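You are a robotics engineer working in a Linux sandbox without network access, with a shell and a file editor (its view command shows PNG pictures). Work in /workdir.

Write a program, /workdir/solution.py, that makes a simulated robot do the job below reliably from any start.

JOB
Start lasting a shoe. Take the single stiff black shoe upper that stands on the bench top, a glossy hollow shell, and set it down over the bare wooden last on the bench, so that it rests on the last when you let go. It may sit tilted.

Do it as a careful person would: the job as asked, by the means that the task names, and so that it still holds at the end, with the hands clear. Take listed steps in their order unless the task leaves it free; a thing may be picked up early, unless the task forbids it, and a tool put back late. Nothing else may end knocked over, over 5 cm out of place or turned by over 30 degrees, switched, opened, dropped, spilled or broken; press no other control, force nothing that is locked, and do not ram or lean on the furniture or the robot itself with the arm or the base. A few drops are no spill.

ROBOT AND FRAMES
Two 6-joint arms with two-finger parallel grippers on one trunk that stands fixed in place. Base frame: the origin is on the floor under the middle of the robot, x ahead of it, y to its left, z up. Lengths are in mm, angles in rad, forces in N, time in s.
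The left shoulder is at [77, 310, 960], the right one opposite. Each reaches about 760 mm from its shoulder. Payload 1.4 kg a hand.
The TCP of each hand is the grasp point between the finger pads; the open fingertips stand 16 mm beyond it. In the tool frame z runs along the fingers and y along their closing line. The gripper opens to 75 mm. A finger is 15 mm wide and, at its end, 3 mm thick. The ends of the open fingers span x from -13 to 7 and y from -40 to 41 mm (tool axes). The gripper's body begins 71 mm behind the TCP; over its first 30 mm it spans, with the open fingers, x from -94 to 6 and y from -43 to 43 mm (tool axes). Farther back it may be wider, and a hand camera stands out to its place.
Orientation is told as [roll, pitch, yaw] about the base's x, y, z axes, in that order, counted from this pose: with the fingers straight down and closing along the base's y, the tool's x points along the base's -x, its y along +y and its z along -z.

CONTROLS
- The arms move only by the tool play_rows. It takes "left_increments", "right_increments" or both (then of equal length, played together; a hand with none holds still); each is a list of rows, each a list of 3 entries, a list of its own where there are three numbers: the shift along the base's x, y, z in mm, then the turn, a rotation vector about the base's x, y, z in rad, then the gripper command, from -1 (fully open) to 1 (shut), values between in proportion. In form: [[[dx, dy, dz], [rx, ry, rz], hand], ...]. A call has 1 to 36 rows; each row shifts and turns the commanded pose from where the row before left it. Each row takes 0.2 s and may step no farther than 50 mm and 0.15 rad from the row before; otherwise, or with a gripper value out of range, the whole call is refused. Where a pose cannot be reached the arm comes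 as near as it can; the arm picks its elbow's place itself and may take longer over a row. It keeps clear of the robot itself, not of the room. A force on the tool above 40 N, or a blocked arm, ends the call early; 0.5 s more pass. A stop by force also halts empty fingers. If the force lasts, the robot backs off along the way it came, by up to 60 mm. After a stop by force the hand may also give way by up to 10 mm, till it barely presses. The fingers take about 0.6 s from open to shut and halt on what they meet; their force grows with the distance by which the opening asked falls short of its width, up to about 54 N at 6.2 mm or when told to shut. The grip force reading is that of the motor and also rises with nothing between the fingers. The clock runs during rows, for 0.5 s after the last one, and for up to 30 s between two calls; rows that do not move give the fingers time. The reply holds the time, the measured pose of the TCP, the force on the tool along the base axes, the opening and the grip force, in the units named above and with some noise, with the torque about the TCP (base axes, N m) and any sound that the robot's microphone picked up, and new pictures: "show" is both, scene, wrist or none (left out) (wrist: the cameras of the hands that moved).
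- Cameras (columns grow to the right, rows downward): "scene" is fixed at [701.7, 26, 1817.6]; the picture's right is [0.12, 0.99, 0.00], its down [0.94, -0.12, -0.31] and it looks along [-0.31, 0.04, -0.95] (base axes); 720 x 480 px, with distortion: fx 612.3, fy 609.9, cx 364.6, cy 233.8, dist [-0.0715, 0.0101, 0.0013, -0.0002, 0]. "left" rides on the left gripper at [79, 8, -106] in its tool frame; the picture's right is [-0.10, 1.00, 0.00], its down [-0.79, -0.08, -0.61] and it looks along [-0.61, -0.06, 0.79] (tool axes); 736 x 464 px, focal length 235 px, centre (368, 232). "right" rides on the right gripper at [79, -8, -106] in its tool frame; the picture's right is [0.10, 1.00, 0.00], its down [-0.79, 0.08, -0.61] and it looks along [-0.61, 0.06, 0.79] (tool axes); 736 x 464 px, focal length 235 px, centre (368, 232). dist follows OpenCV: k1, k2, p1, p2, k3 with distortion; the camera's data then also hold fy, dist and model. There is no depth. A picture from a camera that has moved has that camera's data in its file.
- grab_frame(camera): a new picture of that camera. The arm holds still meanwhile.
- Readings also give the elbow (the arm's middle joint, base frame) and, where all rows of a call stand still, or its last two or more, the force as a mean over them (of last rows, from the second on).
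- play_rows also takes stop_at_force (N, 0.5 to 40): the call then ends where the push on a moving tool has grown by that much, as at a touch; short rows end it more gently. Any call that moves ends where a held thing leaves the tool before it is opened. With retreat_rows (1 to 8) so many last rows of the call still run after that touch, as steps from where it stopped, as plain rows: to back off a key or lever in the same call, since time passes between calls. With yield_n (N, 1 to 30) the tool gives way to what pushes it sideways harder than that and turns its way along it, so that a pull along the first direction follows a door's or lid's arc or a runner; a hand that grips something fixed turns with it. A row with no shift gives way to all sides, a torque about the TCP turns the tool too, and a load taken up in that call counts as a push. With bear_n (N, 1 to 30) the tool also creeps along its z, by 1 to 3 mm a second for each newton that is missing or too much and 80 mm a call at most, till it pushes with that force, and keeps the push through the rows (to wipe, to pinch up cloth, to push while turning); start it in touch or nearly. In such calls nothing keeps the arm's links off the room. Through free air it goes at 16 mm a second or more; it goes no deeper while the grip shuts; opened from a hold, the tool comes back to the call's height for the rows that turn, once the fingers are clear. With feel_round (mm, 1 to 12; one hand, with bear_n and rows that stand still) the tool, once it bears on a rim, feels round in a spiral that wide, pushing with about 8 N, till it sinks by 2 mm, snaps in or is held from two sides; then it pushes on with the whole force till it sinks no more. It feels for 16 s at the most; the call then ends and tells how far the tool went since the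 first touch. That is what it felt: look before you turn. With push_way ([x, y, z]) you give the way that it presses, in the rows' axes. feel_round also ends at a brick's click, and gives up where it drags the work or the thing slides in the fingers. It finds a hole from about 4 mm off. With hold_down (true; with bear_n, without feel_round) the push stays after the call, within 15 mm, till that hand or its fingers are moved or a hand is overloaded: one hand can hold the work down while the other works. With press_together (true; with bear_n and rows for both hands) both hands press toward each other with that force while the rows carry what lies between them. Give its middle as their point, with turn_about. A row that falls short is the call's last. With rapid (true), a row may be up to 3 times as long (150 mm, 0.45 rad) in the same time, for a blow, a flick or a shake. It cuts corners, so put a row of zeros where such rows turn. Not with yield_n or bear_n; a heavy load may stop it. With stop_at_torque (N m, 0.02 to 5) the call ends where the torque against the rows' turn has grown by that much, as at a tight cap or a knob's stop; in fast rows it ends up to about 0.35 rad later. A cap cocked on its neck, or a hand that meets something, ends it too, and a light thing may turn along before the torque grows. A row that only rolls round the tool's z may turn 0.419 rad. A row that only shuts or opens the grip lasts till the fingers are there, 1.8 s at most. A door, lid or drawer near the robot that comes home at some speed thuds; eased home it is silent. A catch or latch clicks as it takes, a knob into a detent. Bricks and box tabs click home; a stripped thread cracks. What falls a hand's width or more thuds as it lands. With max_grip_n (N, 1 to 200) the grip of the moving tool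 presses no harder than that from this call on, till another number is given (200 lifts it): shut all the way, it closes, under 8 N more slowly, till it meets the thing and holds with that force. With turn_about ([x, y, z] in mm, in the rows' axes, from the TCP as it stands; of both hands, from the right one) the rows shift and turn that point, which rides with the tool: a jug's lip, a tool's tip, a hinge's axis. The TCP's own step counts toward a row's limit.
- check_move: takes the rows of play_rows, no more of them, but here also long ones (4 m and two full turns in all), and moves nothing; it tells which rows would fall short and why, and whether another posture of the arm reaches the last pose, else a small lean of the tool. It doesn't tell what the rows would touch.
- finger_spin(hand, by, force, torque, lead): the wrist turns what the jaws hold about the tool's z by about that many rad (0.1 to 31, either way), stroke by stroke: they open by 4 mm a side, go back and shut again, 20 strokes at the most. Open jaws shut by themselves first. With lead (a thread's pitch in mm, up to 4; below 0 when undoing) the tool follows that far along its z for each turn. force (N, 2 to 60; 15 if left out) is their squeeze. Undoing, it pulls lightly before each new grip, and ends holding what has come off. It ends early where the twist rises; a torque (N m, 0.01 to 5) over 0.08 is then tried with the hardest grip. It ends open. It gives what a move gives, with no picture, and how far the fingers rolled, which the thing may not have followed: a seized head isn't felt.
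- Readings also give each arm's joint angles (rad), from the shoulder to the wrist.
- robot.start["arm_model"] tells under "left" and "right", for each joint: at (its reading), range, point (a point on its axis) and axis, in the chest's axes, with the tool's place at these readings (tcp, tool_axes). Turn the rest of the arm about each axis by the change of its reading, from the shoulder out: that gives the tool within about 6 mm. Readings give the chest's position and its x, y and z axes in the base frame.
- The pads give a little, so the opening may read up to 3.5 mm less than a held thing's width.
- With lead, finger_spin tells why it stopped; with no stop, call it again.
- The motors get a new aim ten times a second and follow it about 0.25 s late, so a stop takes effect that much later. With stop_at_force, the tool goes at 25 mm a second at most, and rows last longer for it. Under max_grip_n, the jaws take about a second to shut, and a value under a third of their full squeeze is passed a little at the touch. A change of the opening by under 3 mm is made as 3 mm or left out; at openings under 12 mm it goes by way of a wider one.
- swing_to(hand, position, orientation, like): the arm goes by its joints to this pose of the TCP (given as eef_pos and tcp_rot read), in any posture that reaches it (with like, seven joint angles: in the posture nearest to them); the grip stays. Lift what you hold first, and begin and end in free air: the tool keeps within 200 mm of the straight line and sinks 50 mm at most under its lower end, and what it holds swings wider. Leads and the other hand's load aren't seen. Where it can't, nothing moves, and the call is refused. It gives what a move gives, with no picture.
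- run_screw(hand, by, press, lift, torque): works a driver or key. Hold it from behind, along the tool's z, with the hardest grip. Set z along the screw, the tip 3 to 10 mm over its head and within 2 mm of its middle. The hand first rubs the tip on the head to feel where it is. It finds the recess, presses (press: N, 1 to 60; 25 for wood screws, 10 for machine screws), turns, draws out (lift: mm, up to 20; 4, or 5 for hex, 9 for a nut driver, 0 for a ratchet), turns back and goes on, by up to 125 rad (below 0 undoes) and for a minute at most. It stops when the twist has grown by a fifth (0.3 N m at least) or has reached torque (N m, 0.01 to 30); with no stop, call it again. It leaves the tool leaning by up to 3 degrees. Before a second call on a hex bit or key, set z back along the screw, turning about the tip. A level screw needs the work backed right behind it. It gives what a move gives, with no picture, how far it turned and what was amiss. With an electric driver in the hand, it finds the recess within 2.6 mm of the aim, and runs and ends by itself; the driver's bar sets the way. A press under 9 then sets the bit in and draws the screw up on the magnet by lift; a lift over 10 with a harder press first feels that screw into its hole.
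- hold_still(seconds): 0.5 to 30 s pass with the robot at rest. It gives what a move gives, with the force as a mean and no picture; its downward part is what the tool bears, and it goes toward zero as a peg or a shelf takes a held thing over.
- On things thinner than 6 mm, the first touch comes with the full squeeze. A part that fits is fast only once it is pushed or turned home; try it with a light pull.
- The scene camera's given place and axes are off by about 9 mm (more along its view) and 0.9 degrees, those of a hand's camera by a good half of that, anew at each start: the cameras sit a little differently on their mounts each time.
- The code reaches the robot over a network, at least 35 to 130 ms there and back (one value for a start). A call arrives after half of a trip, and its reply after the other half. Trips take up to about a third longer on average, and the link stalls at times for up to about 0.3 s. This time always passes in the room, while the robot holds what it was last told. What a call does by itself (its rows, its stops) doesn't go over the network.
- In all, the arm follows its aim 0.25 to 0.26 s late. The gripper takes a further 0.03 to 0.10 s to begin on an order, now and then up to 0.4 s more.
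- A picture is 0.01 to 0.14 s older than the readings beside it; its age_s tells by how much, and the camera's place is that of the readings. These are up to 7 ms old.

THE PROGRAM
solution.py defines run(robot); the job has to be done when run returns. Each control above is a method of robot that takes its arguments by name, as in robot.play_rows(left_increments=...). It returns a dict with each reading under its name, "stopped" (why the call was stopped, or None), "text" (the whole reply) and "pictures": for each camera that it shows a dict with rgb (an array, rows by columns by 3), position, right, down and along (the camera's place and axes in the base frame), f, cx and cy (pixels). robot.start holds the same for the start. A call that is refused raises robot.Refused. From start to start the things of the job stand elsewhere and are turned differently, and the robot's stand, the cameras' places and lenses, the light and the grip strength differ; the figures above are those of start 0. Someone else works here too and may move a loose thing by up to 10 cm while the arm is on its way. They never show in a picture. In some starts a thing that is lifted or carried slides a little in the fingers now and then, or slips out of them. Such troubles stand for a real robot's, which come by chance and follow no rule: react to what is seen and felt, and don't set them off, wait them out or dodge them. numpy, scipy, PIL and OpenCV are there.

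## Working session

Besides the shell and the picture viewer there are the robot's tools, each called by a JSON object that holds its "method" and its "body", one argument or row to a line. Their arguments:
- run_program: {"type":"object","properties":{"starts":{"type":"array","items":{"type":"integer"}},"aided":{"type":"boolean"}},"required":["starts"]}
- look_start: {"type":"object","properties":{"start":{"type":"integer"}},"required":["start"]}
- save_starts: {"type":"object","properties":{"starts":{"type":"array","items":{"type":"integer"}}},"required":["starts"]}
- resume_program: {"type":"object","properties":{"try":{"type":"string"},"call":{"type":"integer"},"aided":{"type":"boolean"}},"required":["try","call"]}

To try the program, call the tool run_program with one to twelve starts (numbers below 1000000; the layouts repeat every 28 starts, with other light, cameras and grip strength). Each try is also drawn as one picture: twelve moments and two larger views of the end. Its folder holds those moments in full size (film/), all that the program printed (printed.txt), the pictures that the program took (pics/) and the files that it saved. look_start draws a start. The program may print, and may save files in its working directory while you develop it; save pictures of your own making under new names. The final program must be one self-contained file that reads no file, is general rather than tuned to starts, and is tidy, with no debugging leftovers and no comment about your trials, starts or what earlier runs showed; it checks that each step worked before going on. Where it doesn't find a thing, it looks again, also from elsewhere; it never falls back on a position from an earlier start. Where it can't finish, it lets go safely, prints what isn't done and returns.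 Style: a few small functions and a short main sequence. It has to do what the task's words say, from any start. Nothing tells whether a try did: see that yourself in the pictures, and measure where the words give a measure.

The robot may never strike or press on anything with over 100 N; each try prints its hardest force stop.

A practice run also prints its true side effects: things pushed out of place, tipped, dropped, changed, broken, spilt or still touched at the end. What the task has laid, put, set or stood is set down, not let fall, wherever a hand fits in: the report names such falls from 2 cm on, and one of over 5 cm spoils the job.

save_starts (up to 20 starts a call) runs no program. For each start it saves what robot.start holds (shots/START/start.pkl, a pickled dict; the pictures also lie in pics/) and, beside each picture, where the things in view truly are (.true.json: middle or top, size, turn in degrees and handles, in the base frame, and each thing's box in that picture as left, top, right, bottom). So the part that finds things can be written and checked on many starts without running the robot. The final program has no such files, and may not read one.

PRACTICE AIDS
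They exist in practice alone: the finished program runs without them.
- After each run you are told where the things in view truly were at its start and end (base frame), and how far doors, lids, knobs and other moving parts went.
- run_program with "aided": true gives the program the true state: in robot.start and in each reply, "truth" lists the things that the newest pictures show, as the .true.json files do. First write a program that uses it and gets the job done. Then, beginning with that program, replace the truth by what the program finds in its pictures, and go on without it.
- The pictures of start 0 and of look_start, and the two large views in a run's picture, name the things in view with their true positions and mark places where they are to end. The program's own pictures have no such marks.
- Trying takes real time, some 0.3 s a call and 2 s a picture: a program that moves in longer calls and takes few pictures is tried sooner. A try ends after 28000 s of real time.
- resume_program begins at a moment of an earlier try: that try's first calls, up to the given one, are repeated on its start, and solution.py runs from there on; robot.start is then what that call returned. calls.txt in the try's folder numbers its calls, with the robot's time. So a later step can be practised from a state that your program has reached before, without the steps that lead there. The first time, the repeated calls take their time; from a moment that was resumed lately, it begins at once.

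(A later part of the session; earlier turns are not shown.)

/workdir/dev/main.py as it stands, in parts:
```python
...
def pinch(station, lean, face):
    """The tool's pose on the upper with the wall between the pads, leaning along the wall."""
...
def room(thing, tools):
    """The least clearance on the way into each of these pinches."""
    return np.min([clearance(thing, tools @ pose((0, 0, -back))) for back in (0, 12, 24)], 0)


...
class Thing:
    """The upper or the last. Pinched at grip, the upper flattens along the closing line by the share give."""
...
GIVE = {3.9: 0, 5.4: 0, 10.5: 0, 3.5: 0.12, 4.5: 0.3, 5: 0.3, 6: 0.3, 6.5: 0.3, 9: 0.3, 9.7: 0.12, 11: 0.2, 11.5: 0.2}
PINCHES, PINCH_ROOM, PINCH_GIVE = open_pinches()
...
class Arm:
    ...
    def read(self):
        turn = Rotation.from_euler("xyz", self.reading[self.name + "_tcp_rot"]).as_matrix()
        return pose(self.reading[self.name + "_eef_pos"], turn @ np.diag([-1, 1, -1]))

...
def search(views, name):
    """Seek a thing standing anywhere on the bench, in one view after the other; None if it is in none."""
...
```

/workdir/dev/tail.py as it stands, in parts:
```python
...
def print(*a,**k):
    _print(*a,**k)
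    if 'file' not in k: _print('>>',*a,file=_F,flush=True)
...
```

```bash
cd /workdir/runs && for d in 027*; do echo $d; cat $d/stages.txt; tail -1 $d/printed.txt; done
```

```text
027_start101
side 1.0 trim 0.0 g0.06 held w1.8/10 (13 5.1 44|6 15) [18,3,69] d-0
     1.00/4.0 w1.8/7 (13 5.6 44|6 15) [18,3,68] d-0
     1.00/1.5 w1.8/6 (14 5.2 44|6 15) [18,3,68] d-0
     0.85/15.0 w6.0/0 (16 4.0 45|8 16) [20,1,70] d3
     0.70/15.0 w10.9/0 (17 3.5 46|11 16) [21,-1,70] d6
     0.55/15.0 w16.9/0 (16 3.4 46|11 16) [21,-1,70] d6
     0.33/15.0 w25.0/0 (17 3.4 46|11 16) [21,-1,70] d6
side 1.0 trim -2.0 g0.05 held w1.8/33 (16 2.8 47|6 15) [17,0,72] d6
     1.00/4.0 w1.8/33 (16 2.9 46|6 15) [17,0,71] d6
     1.00/1.5 w1.8/33 (16 2.8 46|6 15) [17,0,71] d6
     0.85/15.0 w5.7/0 (14 5.2 44|10 13) [15,1,69] d6
     0.70/15.0 w11.7/0 (14 5.2 44|10 14) [15,1,69] d7
     0.55/15.0 w16.6/0 (13 5.2 44|10 14) [15,1,69] d7
     0.33/15.0 w25.5/0 (13 5.1 44|10 14) [15,1,69] d7
side 1.0 trim -4.0 g0.06 held w1.8/19 (15 1.6 46|6 15) [17,-1,71] d6
     1.00/4.0 w2.1/7 (13 1.8 47|7 15) [17,-1,71] d7
     1.00/1.5 w2.1/6 (13 1.3 45|7 15) [16,-2,69] d7
     0.85/15.0 w5.7/0 (13 4.2 44|12 14) [15,-2,68] d8
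     0.70/15.0 w11.7/0 (12 3.8 45|12 14) [15,-2,69] d9
     0.55/15.0 w16.6/0 (12 3.7 45|12 14) [15,-2,69] d9
     0.33/15.0 w24.7/0 (12 3.6 45|12 14) [15,-2,69] d9
side 1.0 trim 0.0 g0.07 held w1.8/19 (12 5.3 45|6 15) [15,3,70] d10
     1.00/4.0 w1.8/7 (12 5.2 45|7 15) [16,3,69] d10
     1.00/1.5 w1.8/6 (12 5.0 44|6 15) [15,3,69] d9
     0.85/15.0 w5.7/0 (10 10.9 41|3 12) [11,10,66] d1
     0.70/15.0 w10.9/0 (9 10.9 41|3 12) [11,10,66] d1
     0.55/15.0 w16.9/0 (9 10.9 40|3 12) [11,10,66] d1
     0.33/15.0 w24.7/0 (9 10.8 41|3 12) [11,10,66] d1
side 1.0 trim 2.0 g0.03 held w1.8/19 (14 6.6 46|7 15) [17,4,69] d0
     1.00/4.0 w1.8/7 (14 6.5 45|7 15) [17,4,69] d0
     1.00/1.5 w1.8/6 (14 6.7 45|7 15) [18,4,69] d0
     0.85/15.0 w5.7/0 (12 7.5 45|9 14) [15,4,69] d2
     0.70/15.0 w10.9/0 (12 7.5 45|9 14) [15,4,69] d2
     0.55/15.0 w16.9/0 (12 7.3 45|9 14) [15,4,69] d2
     0.33/15.0 w24.7/0 (11 7.3 45|9 14) [15,4,69] d2
side 1.0 trim -3.0 g0.03 held w1.8/18 (15 2.4 47|6 15) [19,-1,71] d2
     1.00/4.0 w1.8/7 (15 2.4 47|7 15) [19,-1,70] d2
     1.00/1.5 w1.8/6 (15 1.7 45|7 15) [19,-2,68] d3
     0.85/15.0 w5.7/0 (20 -0.4 46|15 15) [24,-6,69] d12
     0.70/15.0 w10.9/0 (21 -3.0 45|20 14) [25,-11,67] d17
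     0.55/15.0 w16.9/0 (21 -3.9 42|25 15) [25,-14,66] d20
side 1.0 trim 0.0 g0.07 held w1.6/30 (13 6.0 45|6 15) [17,5,69] d17
     1.00/4.0 w1.6/30 (14 5.8 45|6 15) [17,5,69] d16
     1.00/1.5 w1.6/30 (14 5.8 45|6 15) [17,5,69] d16
     0.85/15.0 w4.9/0 (11 9.3 43|4 13) [14,9,67] d11
     0.70/15.0 w10.9/0 (12 9.0 43|4 12) [14,9,67] d11
     0.55/15.0 w16.9/0 (12 8.9 43|4 13) [14,9,67] d11
     0.33/15.0 w25.0/0 (11 9.1 43|3 13) [14,9,67] d11
027_start84
side -1.0 trim -0.0 g0.00 held w1.7/18 (13 5.5 46|6 16) [23,4,70] d-3
     1.00/4.0 w1.9/6 (13 6.0 46|6 16) [23,4,70] d-3
     1.00/1.5 w1.9/6 (14 6.0 46|6 16) [24,4,69] d-3
     0.85/15.0 w5.9/0 (15 6.0 46|10 16) [26,2,69] d-3
     0.70/15.0 w10.8/0 (15 5.7 46|10 16) [26,2,69] d-3
     0.55/15.0 w16.9/0 (15 5.5 46|10 16) [26,2,69] d-3
     0.33/15.0 w24.9/0 (15 5.3 46|10 16) [26,2,69] d-3
side -1.0 trim 2.0 g0.00 held w1.5/26 (13 6.5 48|7 16) [23,5,71] d-2
     1.00/4.0 w1.5/26 (14 6.6 48|7 15) [24,5,70] d-2
     1.00/1.5 w1.5/26 (14 6.9 47|7 15) [24,5,70] d-2
     0.85/15.0 w5.1/0 (14 6.7 47|8 16) [24,5,69] d-2
     0.70/15.0 w11.2/0 (13 6.6 47|8 16) [24,5,69] d-2
     0.55/15.0 w17.3/0 (13 6.5 47|8 16) [24,5,69] d-2
     0.33/15.0 w25.3/0 (13 6.5 47|8 16) [24,5,69] d-2
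side -1.0 trim 4.0 g0.00 held w1.7/18 (14 9.2 47|7 15) [24,7,70] d-2
     1.00/4.0 w1.9/7 (14 9.5 47|7 15) [24,7,70] d-2
     1.00/1.5 w1.9/6 (14 9.4 47|7 15) [24,7,69] d-2
     0.85/15.0 w5.9/0 (14 8.6 46|-0 16) [25,11,69] d3
     0.70/15.0 w10.8/0 (14 8.2 45|-7 16) [25,14,68] d6
side -1.0 trim -0.0 g0.00 held w1.7/34 (14 5.9 47|7 15) [23,4,70] d5
     1.00/4.0 w1.7/34 (14 5.9 47|7 15) [23,4,70] d5
     1.00/1.5 w1.7/34 (14 5.9 47|7 15) [23,4,70] d5
     0.85/15.0 w5.3/0 (13 5.7 47|12 16) [24,1,69] d3
     0.70/15.0 w11.4/0 (13 5.4 47|12 16) [24,1,69] d3
     0.55/15.0 w17.5/0 (13 5.5 47|12 16) [24,1,69] d3
     0.33/15.0 w25.5/0 (13 5.2 47|12 16) [24,1,69] d3
side -1.0 trim -2.0 g0.02 held w1.7/19 (13 4.7 46|7 15) [23,3,69] d4
     1.00/4.0 w1.9/6 (11 4.4 47|7 16) [22,4,70] d3
     1.00/1.5 w1.9/6 (11 4.6 47|7 16) [22,4,70] d3
     0.85/15.0 w5.9/0 (13 4.9 47|11 16) [24,3,69] d2
     0.70/15.0 w10.8/0 (13 5.0 47|11 15) [24,3,69] d2
     0.55/15.0 w16.9/0 (13 4.5 47|10 16) [24,3,69] d2
     0.33/15.0 w24.9/0 (12 4.7 47|11 15) [24,3,69] d2
side -1.0 trim 3.0 g0.01 held w1.7/19 (14 8.7 47|7 16) [23,9,69] d1
     1.00/4.0 w1.9/6 (13 8.9 46|7 16) [23,9,69] d1
     1.00/1.5 w1.9/6 (14 9.2 45|7 16) [24,9,68] d2
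     0.85/15.0 w5.9/0 (14 11.1 45|-1 16) [24,14,68] d7
     0.70/15.0 w10.8/0 (14 11.0 44|-6 16) [24,16,67] d10
side -1.0 trim -0.0 g0.00 held w1.7/33 (14 3.0 51|6 16) [25,3,74] d10
     1.00/4.0 w1.7/33 (14 2.9 51|6 16) [25,3,74] d10
     1.00/1.5 w1.7/33 (14 2.7 51|6 16) [25,3,74] d10
     0.85/15.0 w5.3/0 (13 0.1 47|0 15) [24,3,71] d12
     0.70/15.0 w11.4/0 (15 -11.9 41|31 13) [25,-23,62] d-3
<run_path>.Setback: the upper is not between the fingers
027_start92
side 1.0 trim 0.0 g0.00 held w1.6/17 (14 4.7 46|6 15) [21,3,71] d-2
     1.00/4.0 w1.9/6 (14 3.9 46|6 15) [21,2,71] d-2
     1.00/1.5 w1.9/5 (14 3.6 46|6 15) [21,2,71] d-2
     0.85/15.0 w5.9/0 (13 4.1 45|9 15) [19,1,70] d-1
     0.70/15.0 w10.8/0 (13 3.9 45|9 15) [19,1,70] d-1
     0.55/15.0 w16.7/0 (13 3.8 45|9 15) [19,1,70] d-1
     0.33/15.0 w24.8/0 (13 3.8 45|9 15) [19,1,70] d-1
side 1.0 trim -2.0 g0.01 held w1.6/17 (14 3.6 45|7 15) [21,2,71] d-1
     1.00/4.0 w1.9/7 (14 3.5 44|7 15) [20,1,70] d-1
     1.00/1.5 w1.9/5 (14 3.0 44|7 15) [20,1,69] d-1
     0.85/15.0 w5.9/0 (13 4.3 44|10 15) [19,1,70] d-1
     0.70/15.0 w10.8/0 (13 4.2 45|10 15) [19,1,70] d-1
     0.55/15.0 w16.7/0 (13 4.1 45|10 15) [19,1,70] d-0
     0.33/15.0 w24.8/0 (13 4.1 45|10 15) [19,1,70] d-0
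side 1.0 trim -4.0 g0.05 held w1.6/17 (14 1.0 45|6 15) [20,-1,70] d-1
     1.00/4.0 w1.9/6 (14 1.6 46|6 15) [20,-1,70] d-1
     1.00/1.5 w1.9/5 (14 1.8 46|6 15) [20,-1,71] d-1
     0.85/15.0 w5.6/0 (13 6.4 43|12 14) [18,1,68] d-2
     0.70/15.0 w11.5/0 (13 6.1 43|12 14) [18,1,68] d-2
     0.55/15.0 w16.4/0 (13 6.1 43|12 14) [18,1,68] d-2
     0.33/15.0 w25.4/0 (13 6.0 44|12 14) [18,1,68] d-1
side 1.0 trim 0.0 g0.02 held w1.9/10 (14 5.6 45|6 15) [20,3,70] d-2
     1.00/4.0 w1.9/7 (14 6.8 44|6 15) [20,4,69] d-2
     1.00/1.5 w1.9/5 (15 6.4 44|6 15) [20,4,68] d-1
     0.85/15.0 w5.9/0 (14 8.1 43|8 14) [20,5,69] d-3
     0.70/15.0 w10.8/0 (14 8.0 43|8 14) [20,5,69] d-3
     0.55/15.0 w16.7/0 (14 8.0 43|8 14) [20,5,69] d-2
     0.33/15.0 w24.8/0 (14 8.0 43|8 14) [20,5,69] d-2
side 1.0 trim 2.0 g0.01 held w1.6/17 (14 7.8 47|6 15) [20,5,72] d-3
     1.00/4.0 w1.9/6 (14 7.8 47|6 16) [20,5,71] d-2
     1.00/1.5 w1.9/5 (14 7.9 47|6 16) [20,5,71] d-3
     0.85/15.0 w5.9/0 (14 8.9 44|7 14) [20,6,69] d-4
     0.70/15.0 w10.8/0 (14 8.9 44|7 14) [20,6,69] d-4
     0.55/15.0 w16.7/0 (14 8.9 44|7 14) [20,6,69] d-4
     0.33/15.0 w24.8/0 (14 9.0 44|7 14) [20,6,69] d-4
side 1.0 trim -3.0 g0.00 held w1.6/23 (14 1.3 46|6 15) [20,-1,71] d-4
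     1.00/4.0 w1.6/22 (14 1.6 46|6 15) [20,-1,71] d-4
     1.00/1.5 w1.6/22 (14 1.5 46|6 15) [20,-1,71] d-4
     0.85/15.0 w5.0/0 (14 1.5 46|9 15) [21,-2,70] d-2
     0.70/15.0 w10.8/0 (14 0.9 46|15 15) [21,-5,69] d2
     0.55/15.0 w17.1/0 (14 0.5 46|20 15) [21,-7,69] d5
     0.33/15.0 w24.8/0 (14 0.7 46|20 15) [21,-7,69] d6
side 1.0 trim 0.0 g0.00 held w1.6/17 (13 6.2 48|7 15) [19,4,72] d3
     1.00/4.0 w1.9/6 (13 5.3 48|7 15) [19,3,72] d3
     1.00/1.5 w1.9/5 (13 5.0 48|7 15) [19,3,71] d3
     0.85/15.0 w5.9/0 (12 8.0 45|9 13) [17,4,68] d-0
     0.70/15.0 w10.8/0 (12 7.6 44|7 13) [17,4,68] d-2
     0.55/15.0 w16.7/0 (12 7.5 44|7 13) [17,4,68] d-2
     0.33/15.0 w24.8/0 (12 7.3 44|7 13) [17,4,68] d-2
027_start96
side -1.0 trim -0.0 g0.01 held w1.6/19 (13 5.6 45|7 16) [23,3,70] d-5
     1.00/4.0 w2.0/6 (13 5.6 45|7 16) [23,3,70] d-5
     1.00/1.5 w2.0/5 (13 5.1 45|7 16) [23,3,69] d-5
     0.85/15.0 w6.0/0 (15 5.1 45|11 16) [25,1,69] d-4
     0.70/15.0 w10.8/0 (15 5.1 45|11 16) [25,1,69] d-4
     0.55/15.0 w16.8/0 (15 5.0 45|10 16) [25,1,69] d-4
     0.33/15.0 w24.8/0 (15 5.1 45|11 17) [25,1,69] d-4
side -1.0 trim 2.0 g0.00 held w1.6/18 (13 7.1 47|6 15) [23,5,71] d-3
     1.00/4.0 w2.0/6 (13 6.9 47|6 15) [22,4,71] d-2
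     1.00/1.5 w2.0/5 (13 6.8 46|6 15) [22,5,70] d-3
     0.85/15.0 w6.0/0 (14 7.2 45|5 16) [23,5,69] d-1
     0.70/15.0 w10.8/0 (14 7.1 45|5 16) [23,5,69] d-1
     0.55/15.0 w16.8/0 (14 7.2 46|6 16) [23,5,69] d-0
     0.33/15.0 w24.8/0 (14 7.1 46|6 16) [23,5,69] d-0
side -1.0 trim 4.0 g0.02 held w1.6/19 (15 8.0 46|7 16) [23,6,70] d-1
     1.00/4.0 w2.0/6 (15 7.8 45|7 16) [24,6,69] d-1
     1.00/1.5 w2.0/6 (15 7.3 45|7 16) [24,5,68] d-1
     0.85/15.0 w6.0/0 (16 7.0 45|6 16) [25,6,69] d2
     0.70/15.0 w10.8/0 (16 7.0 45|6 16) [25,6,69] d2
     0.55/15.0 w16.8/0 (16 7.2 45|6 17) [25,6,69] d3
     0.33/15.0 w24.8/0 (16 7.0 45|6 17) [25,6,69] d3
side -1.0 trim -0.0 g0.05 held w1.6/18 (12 6.3 45|6 16) [21,3,69] d3
     1.00/4.0 w2.0/6 (11 6.5 46|7 16) [21,3,69] d3
     1.00/1.5 w2.0/6 (11 6.8 45|7 16) [20,4,69] d3
     0.85/15.0 w5.6/0 (14 6.4 46|9 16) [23,3,69] d5
     0.70/15.0 w10.8/0 (14 6.5 46|9 16) [23,3,69] d5
     0.55/15.0 w16.8/0 (14 6.5 46|9 16) [23,3,69] d5
     0.33/15.0 w24.8/0 (14 6.4 46|9 16) [23,3,69] d5
side -1.0 trim -2.0 g0.16 held w1.6/18 (14 4.9 45|7 15) [23,2,69] d5
     1.00/4.0 w2.0/6 (13 4.9 45|7 15) [22,2,68] d4
     1.00/1.5 w2.0/5 (13 4.7 44|7 16) [22,2,67] d4
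     0.85/15.0 w5.6/1 (17 3.5 45|22 16) [27,-5,66] d3
side -1.0 trim 3.0 g0.04 held w0.8/28 (13 7.7 46|6 16) [23,5,68] d4
     1.00/4.0 w0.4/28 (13 7.4 46|7 16) [23,5,68] d4
     1.00/1.5 w0.8/28 (13 7.3 46|6 16) [23,5,68] d4
     0.85/15.0 w5.2/0 (13 7.4 46|4 16) [23,6,70] d6
     0.70/15.0 w11.2/0 (14 7.2 46|4 16) [23,6,70] d6
     0.55/15.0 w17.2/0 (14 7.2 46|4 16) [23,6,70] d6
     0.33/15.0 w25.2/0 (14 7.2 46|4 16) [23,6,70] d6
side -1.0 trim -0.0 g0.04 held w1.6/18 (13 5.5 46|6 15) [22,2,69] d8
     1.00/4.0 w1.6/7 (12 5.3 45|6 16) [22,2,69] d8
     1.00/1.5 w1.6/6 (12 5.1 45|6 16) [22,2,68] d8
     0.85/15.0 w5.6/0 (15 4.9 46|10 16) [25,0,69] d9
     0.70/15.0 w11.6/0 (15 5.1 46|10 16) [25,0,69] d9
     0.55/15.0 w16.8/0 (15 5.1 46|10 16) [25,0,69] d8
     0.33/15.0 w25.6/0 (15 5.4 46|10 16) [25,0,69] d9
```

```bash
cd /workdir/dev && python3 - <<'E'
import glob,re,collections,numpy as np
from off import *
ch=np.array(list(product(GIVE, range(-50, 51, 10), (1, -1)))); P=np.array([pinch(a,np.radians(b),c) for a,b,c in ch]); ch=ch[room(Thing('upper',np.eye(4)),P)>7.5]
G=collections.defaultdict(list); W=[]; D=collections.defaultdict(list)
for p in sorted(glob.glob('/workdir/runs/02[4-7]*/log.txt')):
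    L=open(p).read().split('\n'); k=None; n=0
    for i,l in enumerate(L):
        if l.startswith('PLAN') and 'None None' not in l and l!='PLAN None': k=int(l.split()[2]); n=0
        if l.startswith('#') and 'look_at_load' in l and k is not None:
            n+=1
            if n==2: G[k].append(float(re.search(r' g(\S+)',l)[1])); D[k].append(float(re.search(r'hold\(\S+ \S+ (\S+)\|',l)[1]))
            m=[x for x in L[:i] if x.startswith('   .')][-1]; W.append(float(re.search(r' w (\S+)',m)[1]))
        if 'not between' in l: print(p.split('/')[-2],[re.search(r' w .*',x)[0] for x in L[:i] if x.startswith('   .')][-2:])
for k in sorted(G): print(k,ch[k],'room %.0f'%PINCH_ROOM[k],len(G[k]),np.round(np.percentile(G[k],[0,50,90,100]),2),'depth',np.percentile(D[k],[0,50,100]))
print(np.percentile(W,[0,.1,1,5,50,99])); print([(k,*ch[k].tolist()) for k in range(22)])
E
grep -h "jaws<" ../runs/027_start84/log.txt | tail -2
```

```text
025_start86 [' w 0.0 33.6 ', ' w 0.0 33.4 ']
026_start86 [' w 0.0 22.3 ', ' w 0.0 22.4 ']
026_start96 [' w 0.0 23.3 ', ' w 0.0 22.7 ']
027_start84 [' w 0.0 1.0 ', ' w 0.0 1.4 ']
027_start84 [' w 0.0 1.0 ', ' w 0.0 1.4 ']
1 [  3.9 -30.    1. ] room 11 21 [0.   0.02 0.08 0.09] depth [-3.  1.  3.]
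2 [  3.9 -20.    1. ] room 12 5 [0.   0.04 0.07 0.08] depth [0. 1. 3.]
3 [ 3.9  0.  -1. ] room 11 1 [0.06 0.06 0.06 0.06] depth [2. 2. 2.]
4 [ 3.9 10.  -1. ] room 11 8 [0.   0.02 0.05 0.05] depth [-9. -1.  1.]
7 [  5.4 -10.    1. ] room 12 2 [0.   0.   0.01 0.01] depth [-5. -4. -3.]
8 [5.4 0.  1. ] room 11 3 [0.03 0.03 0.06 0.07] depth [1. 2. 2.]
10 [ 5.4 20.  -1. ] room 12 12 [0.   0.02 0.02 0.02] depth [-12.   0.   2.]
11 [ 5.4 30.  -1. ] room 12 9 [0.01 0.02 0.02 0.02] depth [-1.  0.  1.]
12 [ 5.4 40.  -1. ] room 11 20 [0.   0.   0.03 0.09] depth [-12.  -1.   1.]
13 [ 5.4 50.  -1. ] room 10 10 [0.01 0.15 0.28 0.28] depth [-7.  0.  5.]
14 [ 10.5 -50.    1. ] room 9 7 [0.   0.   0.04 0.05] depth [-4. -3.  0.]
15 [ 10.5 -40.    1. ] room 10 10 [0.   0.01 0.04 0.05] depth [-3.  0.  2.]
16 [ 10.5 -30.    1. ] room 11 24 [0.   0.02 0.05 0.06] depth [-7.  -0.5  2. ]
19 [10.5  0.  -1. ] room 10 28 [0.   0.   0.03 0.04] depth [-16.  -1.   2.]
21 [  3.5 -40.    1. ] room 9 1 [0. 0. 0. 0.] depth [-0. -0. -0.]
26 [  4.5 -40.    1. ] room 10 3 [0.38 0.4  0.43 0.44] depth [-2. -1.  1.]
36 [  5. -10.   1.] room 11 1 [0.34 0.34 0.34 0.34] depth [-8. -8. -8.]
37 [5. 0. 1.] room 11 1 [0.46 0.46 0.46 0.46] depth [4. 4. 4.]
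47 [ 6. 40. -1.] room 11 2 [0.37 0.38 0.4  0.4 ] depth [0. 0. 0.]
52 [ 6.5 40.  -1. ] room 10 1 [0. 0. 0. 0.] depth [-3. -3. -3.]
63 [ 9.7 10.  -1. ] room 11 2 [0.1  0.15 0.19 0.2 ] depth [-2. -2. -2.]
66 [ 11. -30.   1.] room 11 1 [0.33 0.33 0.33 0.33] depth [-1. -1. -1.]
67 [ 11. -20.   1.] room 11 7 [0.12 0.24 0.35 0.37] depth [-2. -1.  0.]
69 [11. 10. -1.] room 10 2 [0.34 0.34 0.34 0.34] depth [-4.  -3.5 -3. ]
70 [11. 20. -1.] room 8 2 [0.   0.02 0.03 0.03] depth [-6.  -5.5 -5. ]
[0.7 0.8 1.  1.4 1.7 2. ]
[(0, 3.9, -40.0, 1.0), (1, 3.9, -30.0, 1.0), (2, 3.9, -20.0, 1.0), (3, 3.9, 0.0, -1.0), (4, 3.9, 10.0, -1.0), (5, 3.9, 20.0, -1.0), (6, 5.4, -20.0, 1.0), (7, 5.4, -10.0, 1.0), (8, 5.4, 0.0, 1.0), (9, 5.4, 10.0, 1.0), (10, 5.4, 20.0, -1.0), (11, 5.4, 30.0, -1.0), (12, 5.4, 40.0, -1.0), (13, 5.4, 50.0, -1.0), (14, 10.5, -50.0, 1.0), (15, 10.5, -40.0, 1.0), (16, 10.5, -30.0, 1.0), (17, 10.5, -20.0, 1.0), (18, 10.5, -10.0, -1.0), (19, 10.5, 0.0, -1.0), (20, 10.5, 10.0, -1.0), (21, 3.5, -40.0, 1.0)]
   . 334 272.5 jaws<_run<run l 3 [502.8, -227.2, 902.4] F [0.2, 0.3, 0.5] w 1.7 32.4 
   . 401 330.2 jaws<_run<run l 3 [517.1, -229.0, 902.3] F [-4.4, 4.5, 1.3] w 0.0 1.0 
```

```bash
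cd /workdir/dev && wc -l main.py tail.py exp.py exp_loop.py && sed -n 1,420p main.py
```

```text
  898 main.py
   95 tail.py
   26 exp.py
   24 exp_loop.py
 1043 total
"""Set the stiff black shoe upper down over the wooden last, toe over toe.

Both things are found by fitting their outlines to the pictures. One hand pinches the
upper's wall at the opening and carries it while the other hand's camera watches. Where
no single pinch reaches both places, the upper is set on the bench and taken anew.
Poses are 4 x 4 matrices in the base frame; a thing's own x runs from heel to toe.
"""
from contextlib import suppress
from copy import copy
from dataclasses import dataclass, replace
from itertools import combinations, product

import cv2
import numpy as np
from scipy.interpolate import CubicSpline
from scipy.linalg import block_diag
from scipy.ndimage import map_coordinates, zoom
from scipy.spatial import KDTree
from scipy.spatial.transform import Rotation

BENCH = 800.0            # height of the bench top
LOW = 30.0               # the upper travels this far over bare bench
BACK_ROW = 135.0         # height kept over the things at the back of the bench
JAWS_APART = 0.33        # gripper command for an opening of 25 mm
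GRIP_FORCE = 15          # N
ROUNDS = 14              # of looking and moving the upper, at the most
SIDE = {"left": 1, "right": -1}


class Setback(Exception):
    """A step did not work out."""


# ---------------------------------------------------------------- poses

def pose(position=(0, 0, 0), turn=(0, 0, 0)):
    """A pose from a position and a rotation vector or matrix."""
    T = np.eye(4)
    T[:3, :3] = (Rotation.from_matrix if np.ndim(turn) == 2 else Rotation.from_rotvec)(turn).as_matrix()
    T[:3, 3] = position
    return T


def level(x, y, yaw):
    """The pose of a thing standing on the bench; arrays give many poses."""
    T = np.tile(np.eye(4), np.broadcast(x, y, yaw).shape + (1, 1))
    T[..., 0, 0], T[..., 0, 1], T[..., 1, 0], T[..., 1, 1] = np.cos(yaw), -np.sin(yaw), np.sin(yaw), np.cos(yaw)
    T[..., 0, 3], T[..., 1, 3], T[..., 2, 3] = x, y, BENCH
    return T


def heading(T):
    return np.arctan2(T[..., 1, 0], T[..., 0, 0])


def below(T):
    """The pose on the bench under T."""
    return level(T[..., 0, 3], T[..., 1, 3], heading(T))


def height(T):
    return T[2, 3] - BENCH


def apply(T, points):
    """The points at pose T; many poses give many sets of points."""
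    return points @ np.swapaxes(T[..., :3, :3], -1, -2) + (T[:3, 3] if T.ndim == 2 else T[..., None, :3, 3])


def nudge(T, step):
    """T shifted and turned about its own origin; step is a shift and a rotation vector."""
    return pose(T[:3, 3] + step[:3], pose(turn=step[3:])[:3, :3] @ T[:3, :3])


def between(A, B):
    """The step that nudges A onto B."""
    return np.r_[B[:3, 3] - A[:3, 3], Rotation.from_matrix(B[:3, :3] @ A[:3, :3].T).as_rotvec()]


def raised(T, height):
    T = T.copy()
    T[..., 2, 3] += height
    return T


def size(step):
    """How far a step moves the ends of a shoe, in mm."""
    return np.linalg.norm(step[:3]) + 100 * np.linalg.norm(step[3:])


def unit(v):
    return v / np.linalg.norm(v)


# ---------------------------------------------------------------- shapes

# The upper's wall runs straight from its lower rim to its top rim: 16 stations from the toe round the left.
LOWER_RIM, TOP_RIM = (CubicSpline(range(17), rim + rim[:1], bc_type="periodic") for rim in (
    [(122, -4, 1), (108, 20, 2), (82, 41, 2), (46, 61, 2), (6, 76, 1), (-29, 81, 2), (-73, 68, 5),
     (-109, 39, 5), (-122, -3, 4), (-113, -46, 6), (-81, -75, 10), (-44, -81, 19), (-8, -73, 27),
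     (41, -60, 20), (78, -47, 10), (109, -26, 3)],
    [(39, -3, 35), (34, 10, 38), (24, 20, 40), (7, 28, 43), (-13, 31, 48), (-35, 29, 52), (-61, 22, 53),
     (-85, 10, 56), (-95, -6, 58), (-86, -22, 56), (-64, -37, 52), (-35, -46, 51), (-8, -48, 46),
     (15, -43, 42), (32, -31, 37), (39, -16, 35)]))

# Cross-sections of the last: x, its lean, middle y, half width, its taper, bottom z, top z.
LAST_SECTIONS = np.array([
    (-117, 7, 2, 0, 0, 4, 63), (-115, 10, 2, 15, 8, 3, 76), (-98, 3, 1, 31, 18, -2, 79),
    (-63, 0, 0, 34, 19, -4, 79), (-22, 4, -4, 34, 18, -3, 75), (10, 0, -3, 40, 17, -4, 58),
    (44, 0, 0, 44, 9, -6, 40), (81, 1, 2, 39, 8, -3, 31), (107, 1, 3, 30, 5, -2, 26),
    (116, 0, 3, 19, 7, 4, 20), (117, 0, 5, 1, 0, 11, 11)])

# The outline of a finger as its hand's camera sees it, from the pad's face round the tip to its back.
FINGER = np.array([(-39, 1.7, -24), (-23, 0.3, -7.5), (-5.3, 0.5, 16.8), (6.9, 0.3, 16.3), (7.8, 2.8, 14.7),
                   (8.5, 7, -12.5), (8, 16, -33)])

SEAT = pose((15.5, 5.1, 45.5), (0.082, 0.28, 0))  # the upper resting on the last, in the last's frame
SET_WITHIN = np.array([2.2, 1.2, 2.2, 0.025, 0.03, 0.035])  # how closely it is set there


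def upper_mesh():
    s, t = np.arange(64) / 4, np.linspace(0, 1, 4)[:, None, None]
    return (1 - t) * LOWER_RIM(s) + t * TOP_RIM(s)


def last_mesh():
    sections = CubicSpline(range(11), LAST_SECTIONS, bc_type="natural")(np.linspace(0, 10, 31))
    x, lean, y, width, taper, bottom, top = sections.T[..., None]
    around = np.arange(20) * np.pi / 10
    across, up = (np.sign(v) * np.abs(v) ** 0.7 for v in (np.cos(around), np.sin(around)))
    t = (1 + up) / 2
    return np.stack([x + lean * t, y + (width - taper * t) * across, np.maximum(bottom + (top - bottom) * t, 0)], -1)


def box(xs, ys, zs):
    return np.array(list(product(xs, ys, zs)), float)


def hand_parts(opening):
    """Convex pieces of a hand in its tool frame: fingers, body, wrist and camera."""
    neck = box((-22, 6), (0, 7), (-10,))
    finger = np.r_[neck, box((-7, 7), (0, 3), (16,))], np.r_[neck, box((-88, 0), (0, 26), (-57, -71))]
    return [(part + (0, opening / 2, 0)) * (1, side, 1) for part in finger for side in (1, -1)] + [
        box((-90, 4), (-44, 44), (-71, -101)), box((-85, -3), (-40, 40), (-101, -210)),
        box((-20, 40, 100), (-14, 14), (-100, -130))]


def pinch(station, lean, face):
    """The tool's pose on the upper with the wall between the pads, leaning along the wall."""
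    down = LOWER_RIM(station) - TOP_RIM(station)
    normal = unit(np.cross(down, 0.7 * TOP_RIM(station, 1) + 0.3 * LOWER_RIM(station, 1)))
    down = unit(np.cross(TOP_RIM(station, 1), normal))
    y, z = face * normal, apply(pose(turn=normal * lean), down)
    return pose(TOP_RIM(station) + down * (3 + 8 * np.cos(lean)) - 8 * z, np.c_[np.cross(y, z), y, z])


def clearance(thing, tools):
    """How near the open hand comes to the thing at each of these tool poses, up to 15 mm."""
    points = apply(np.linalg.inv(thing.pose) @ tools, HAND_SKIN)
    return np.minimum(SKIN[thing.name].query(points, distance_upper_bound=15)[0].min(-1), 15)


def room(thing, tools):
    """The least clearance on the way into each of these pinches."""
    return np.min([clearance(thing, tools @ pose((0, 0, -back))) for back in (0, 12, 24)], 0)


def open_pinches():
    """The pinches that the open hand can slide into, with their room and their give."""
    choices = np.array(list(product(GIVE, np.radians(range(-50, 51, 10)), (1, -1))))
    pinches = np.array([pinch(*choice) for choice in choices])
    gaps = room(Thing("upper", np.eye(4)), pinches)
    return pinches[gaps > 7.5], gaps[gaps > 7.5], np.array([GIVE[station] for station in choices[gaps > 7.5, 0]])


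@dataclass(frozen=True)
class Thing:
    """The upper or the last. Pinched at grip, the upper flattens along the closing line by the share give."""

    name: str
    pose: np.ndarray
    grip: np.ndarray = None
    give: float = 0.0

    def surface(self):
        points = apply(self.pose, MESH[self.name])
        return points + self.give * self.flattening(points)

    def flattening(self, points):
        if self.grip is None:
            return 0 * points
        _, across, _, origin = (self.pose @ self.grip)[:3].T
        return ((origin - points) @ across)[..., None] * across


MESH = {"upper": upper_mesh(), "last": last_mesh()}
SKIN = {name: KDTree(zoom(np.concatenate([mesh, mesh[:, :1]], 1), (60 / len(mesh), 3, 1), order=1).reshape(-1, 3))
        for name, mesh in MESH.items()}
RIM, HAND = LOWER_RIM(range(16)), np.concatenate(hand_parts(25))
HAND_SKIN = np.concatenate([np.linspace(a, b, int(np.linalg.norm(a - b) / 6) + 2)
                            for part in hand_parts(25)[:5] for a, b in combinations(part, 2)])

# Stations at which the wall may be pinched, and the share by which that flattens the upper.
GIVE = {3.9: 0, 5.4: 0, 10.5: 0, 3.5: 0.12, 4.5: 0.3, 5: 0.3, 6: 0.3, 6.5: 0.3, 9: 0.3, 9.7: 0.12, 11: 0.2, 11.5: 0.2}
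PINCHES, PINCH_ROOM, PINCH_GIVE = open_pinches()
STAND_OFF = pose((0, 0, -42))    # from a pinch: the fingertips just clear of the rim
LOOK_OFF = pose((-20, 0, -95))   # from a pinch: the upper in full view of the hand's camera


# ---------------------------------------------------------------- arms

class Arm:
    """One arm. Its methods take true poses; error is what the pictures add to its readings."""

    UPRIGHT = np.array([-0.14, -0.45, 1.71, 1.21, 0.96, -0.63])  # drawn back, the fingers before the wall
    REST = np.array([-0.14, -0.45, 1.71, 1.51, 0.96, -0.63])  # drawn back, the camera on the bench
    SLACK = np.array([25, 25, 25, 0.07, 0.07, 0.07])  # the most that the soft joints trail their command
    FRICTION = np.array([4, 12, 6, 5, 4, 4]) / 1000  # how far friction keeps each joint behind its command
    GAUGE = 264.0, 245.0, 60.0, 73.9  # upper arm, forearm, its offset, wrist

    def __init__(self, robot, name):
        self.robot, self.name, self.side = robot, name, SIDE[name]
        self.limits = np.delete(robot.start["arm_model"][name]["range"], 2, 0)
        self.shoulder = np.array([60.0, 300.0 * self.side, 960.0])
        self.reading, self.error, self.grip = robot.start, np.zeros(6), -1.0
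        self.load = None  # from reaching for the upper till drawn back from it: the tool's pose on it
        self.command, self.lag = self.read(), np.zeros(6)

    def read(self):
        turn = Rotation.from_euler("xyz", self.reading[self.name + "_tcp_rot"]).as_matrix()
        return pose(self.reading[self.name + "_eef_pos"], turn @ np.diag([-1, 1, -1]))

    def tool(self):
        return nudge(self.read(), self.error)

    def solve(self, T):
        """Joint angles for tool poses, and their least margin to a limit (negative: out of reach)."""
        upper, fore, offset, hand = self.GAUGE
        x, y, z = (T[..., :3, k] for k in range(3))
        wrist = T[..., :3, 3] - 44 * x - 166.3 * z - self.shoulder
        swing = np.arctan2(wrist[..., 1], wrist[..., 0])
        c, s = np.cos(swing), np.sin(swing)
        dip = np.arctan2(-z[..., 2], z[..., 0] * c + z[..., 1] * s)
        yaw = np.arcsin(np.clip(z[..., 1] * c - z[..., 0] * s, -1, 1))
        up = np.stack([c * np.sin(dip), s * np.sin(dip), np.cos(dip)], -1)
        roll = np.arctan2((y * up).sum(-1), -(x * up).sum(-1))
        out = np.hypot(wrist[..., 0], wrist[..., 1]) - 20 - hand * np.cos(dip)
        high = wrist[..., 2] + hand * np.sin(dip)
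        lower = np.hypot(fore, offset)
        spare = upper + lower - 8 - np.hypot(out, high)  # the elbow is never quite straightened
        span = upper + lower - 8 - np.maximum(spare, 0)
        lift = np.arctan2(out, high) - np.arccos(np.clip((upper**2 + span**2 - lower**2) / (2 * upper * span), -1, 1))
        bend = np.arccos(np.clip((span**2 - upper**2 - lower**2) / (2 * upper * lower), -1, 1)) + np.arctan2(offset, fore)
        q = np.stack([-self.side * swing, lift, bend, dip + np.pi / 2 - lift - bend,
                      np.pi / 2 + self.side * yaw, -self.side * roll], -1)
        margin = np.minimum(q - self.limits[:, 0], self.limits[:, 1] - q).min(-1)
        return q, np.minimum(margin - 0.02, spare / 150)

    def forward(self, q):
        upper, fore, offset, hand = self.GAUGE
        return (pose(self.shoulder, (0, 0, -self.side * q[0])) @ pose((20, 0, 0), (0, q[1], 0))
                @ pose((0, 0, upper), (0, q[2] - np.pi / 2, 0)) @ pose((fore, 0, offset), (0, q[3], 0))
                @ pose((hand, 0, 0), (0, 0, self.side * (q[4] - np.pi / 2)))
                @ pose(turn=(-self.side * q[5], 0, 0)) @ pose((166.3, 0, -44), (0, np.pi / 2, 0)))

    def within_limits(self, q):
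        return np.clip(q, self.limits[:, 0] + 0.02, self.limits[:, 1] - 0.02)

    def nearest(self, T):
        """T, or a pose near it that the arm can take."""
        return self.forward(self.within_limits(self.solve(T)[0]))

    def play(self, commands, pace, **options):
        """Send the tool through commanded poses, pace mm a row at the most."""
        rows = []
        for T in map(self.nearest, commands):
            step = between(self.command, T)
            count = max(1, int(np.ceil(max(np.linalg.norm(step[:3]), 300 * np.linalg.norm(step[3:])) / pace)))
            rows += [[(step[:3] / count).tolist(), (step[3:] / count).tolist(), self.grip]] * count
            self.lag = np.clip(self.lag + self.solve(T)[0] - self.solve(self.command)[0], -self.FRICTION, self.FRICTION)
            self.command = T
        for first in range(0, len(rows), 36):
            self.reading = self.robot.play_rows(**{self.name + "_increments": rows[first:first + 36]}, **options)
            if self.reading["stopped"] or "out of reach" in self.reading["text"]:
                self.command = self.read()
                raise Setback(f"the {self.name} arm was stopped: {self.reading['stopped'] or 'out of reach'}")

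    def move(self, poses, pace=25):
        """Move through true poses, as steps from where the tool is now; joints that turn back are led by their friction."""
        slack = np.clip(between(self.read(), self.command), -self.SLACK, self.SLACK)
        aims = np.array([nudge(T, slack - self.error) for T in (self.tool(), *poses)])
        q, lag, commands = self.solve(aims)[0], self.lag, []
        for k, turn in enumerate(np.diff(q, axis=0)):
            lag = np.clip(lag + 4 * turn, -self.FRICTION, self.FRICTION)
            lead = between(self.forward(q[k]), self.forward(q[k] + lag - self.lag))
            commands += [nudge(T, lead) for T in aims[k + (k > 0):k + 2]]
        self.play(commands, pace)

    def creep(self, T):
        """Move straight to a true pose, in short legs that each make good the one before."""
        start = self.tool()
        step = between(start, T)
        for share in np.linspace(0, 1, int(size(step) / 14) + 2)[1:]:
            self.move([nudge(start, share * step)], 5)

    def swing(self, q):
        """Move by the joints, through free air."""
        start, q = self.solve(self.command)[0], self.within_limits(q)
        way = np.array([self.forward(v) for v in np.linspace(start, q, int(np.abs(q - start).max() / 0.07) + 2)])
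        lowest = apply(way, HAND)[..., 2].min(-1)
        self.play(raised(way, np.maximum(lowest[[0, -1]].min() - lowest, 0))[1:], 42)

    def jaws(self, grip):
        self.grip = grip
        self.play([self.command] * 3, 1, max_grip_n=GRIP_FORCE)

    def opening(self):
        return self.reading[self.name + "_grip_width"]

    def holds(self):
        return self.grip == 1 and self.opening() > 0.6

    def parts(self):
        """Convex pieces of the hand and the forearm, in the base frame."""
        parts = [apply(self.tool(), part) for part in hand_parts(self.opening())]
        link = box((-45, 45), (-45, 45), (-45, 60))
        return parts + [np.r_[link + self.reading[self.name + "_elbow"], link + apply(self.tool(), np.array([-44, 0, -200]))]]


# ---------------------------------------------------------------- pictures

def camera_pose(picture):
    return pose(picture["position"], np.c_[picture["right"], picture["down"], picture["along"]])


def sample(image, pixels, order=0):
    return map_coordinates(image, [pixels[..., 1], pixels[..., 0]], order=order, mode="nearest")


class View:
    """A picture with its camera. The camera rides on pivot, which is off by error."""

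    def __init__(self, name, picture, pivot, mount, error, arms, wood):
        self.name, self.spread = name, np.repeat((5, 0.009) if name == "scene" else (6, 0.035), 3)
        self.focal = np.array([picture["f"], picture.get("fy", picture["f"])])
        self.centre = np.array([picture["cx"], picture["cy"]])
        self.rgb = picture["rgb"]
        if "dist" in picture:
            lens = np.r_[np.c_[np.diag(self.focal), self.centre], [[0, 0, 1]]]
            self.rgb = cv2.undistort(self.rgb, lens, np.array(picture["dist"], float))
        self.pivot, self.mount, self.error, self.camera = pivot, mount, error, nudge(pivot, error) @ mount
        self.blind = np.zeros(self.rgb.shape[:2], np.uint8)
        for part in (part for arm in arms for part in arm.parts()):
            pixels, depth = self.project(part)
            if depth.min() > 15:
                cv2.fillConvexPoly(self.blind, cv2.convexHull(pixels.astype(np.int32)), 1)
        self.blind = cv2.dilate(self.blind, np.ones((15, 15)))
        self.read_colours(wood)

    def corrected(self, error):
        view = copy(self)
        view.error, view.camera = error, nudge(self.pivot, error) @ self.mount
        return view

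    def project(self, points):
        local = (points - self.camera[:3, 3]) @ self.camera[:3, :3]
        return local[..., :2] / np.maximum(local[..., 2:], 10) * self.focal + self.centre, local[..., 2]

    def sees(self, pixels):
        inside = (pixels > 3).all(-1) & (pixels < np.array(self.blind.shape[::-1]) - 4).all(-1)
        return inside & (sample(self.blind, pixels) == 0)

    def read_colours(self, wood):
        """Maps of what looks like the upper, the last and bare bench, judged against the bench's colour, wood."""
        logs = np.log(cv2.GaussianBlur(self.rgb.astype(np.float32), (0, 0), 0.8) + 8)
        if wood is None:
            pixels = self.project(box(range(430, 640, 7), range(-400, 400, 7), (BENCH,)))[0]
            bench = logs[tuple(pixels[self.sees(pixels)].astype(int).T[::-1])]
            if len(bench) < 20:
                raise Setback("the bench is out of view")
            wood = np.median(bench[bench[:, 0] > np.percentile(bench[:, 0], 85) - 0.6], 0)
        self.wood = wood
        red, green, blue = np.moveaxis(logs - wood, -1, 0)
        yellow = green - 0.62 * red - 0.38 * blue
        self.cue = {
            "upper": np.clip(1.15 - 1.15 * np.exp(red), 0, 1) * np.clip(0.25 + (blue - red) / 0.55, 0, 1),
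            "last": np.clip(yellow / 0.05, 0, 1) * np.clip((red + 0.9) / 0.4, 0, 1) * np.clip((red - blue + 0.25) / 0.15, 0, 1)}
        bare = (np.abs(cv2.blur(yellow, (5, 5))) < 0.025) & (np.abs(red - blue) < 0.18) & (red > -0.7)
        self.bare = cv2.medianBlur(bare.astype(np.uint8), 9)

    def draw(self, thing):
        """The thing's depth picture: infinite beside it."""
        pixels, depth = self.project(thing.surface())
        corners = np.dstack([8 * pixels, depth])
        beside = np.roll(corners, -1, 1)
        quads = np.stack([corners[:-1], beside[:-1], beside[1:], corners[1:]], 2).reshape(-1, 4, 3)
        quads = quads[quads[..., 2].min(1) > 10]
        outlines, depth = np.round(quads[..., :2]).astype(np.int32), quads[..., 2].mean(1)
        image = np.full(self.blind.shape, np.inf, np.float32)
        for k in np.argsort(-depth):
            cv2.fillConvexPoly(image, outlines[k], float(depth[k]), 8, 3)
        return image

    def outline(self, thing, depths):
        """The pieces of the thing's outline in sight: middle in space and in the picture, outward normal, length."""
        name, points = thing.name, thing.surface()
        pixels, depth = self.project(points)
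        beside = np.roll(pixels, -1, 1)
        a, b = beside[1:] - pixels[:-1], pixels[1:] - beside[:-1]
        facing = np.sign(a[..., 0] * b[..., 1] - a[..., 1] * b[..., 0])
        ring, rib = np.diff(np.pad(facing, ((1, 1), (0, 0))), axis=0) != 0, facing != np.roll(facing, 1, 1)
        ends = np.r_[points[ring], points[:-1][rib]], np.r_[np.roll(points, -1, 1)[ring], points[1:][rib]]
        middle, run = (ends[0] + ends[1]) / 2, self.project(ends[1])[0] - self.project(ends[0])[0]
        pixels, depth = self.project(middle)
        length = np.linalg.norm(run, axis=1) + 1e-9
        normal = run[:, ::-1] * (1, -1) / length[:, None]
        covered = [np.isfinite(sample(depths[name], pixels + s * normal)).astype(int) for s in (-2, 2)]
        normal *= (covered[0] - covered[1])[:, None]
        keep = normal.any(1) & (length > 0.5) & (depth > 18) & self.sees(pixels)
        for other in set(depths) - {name}:
```

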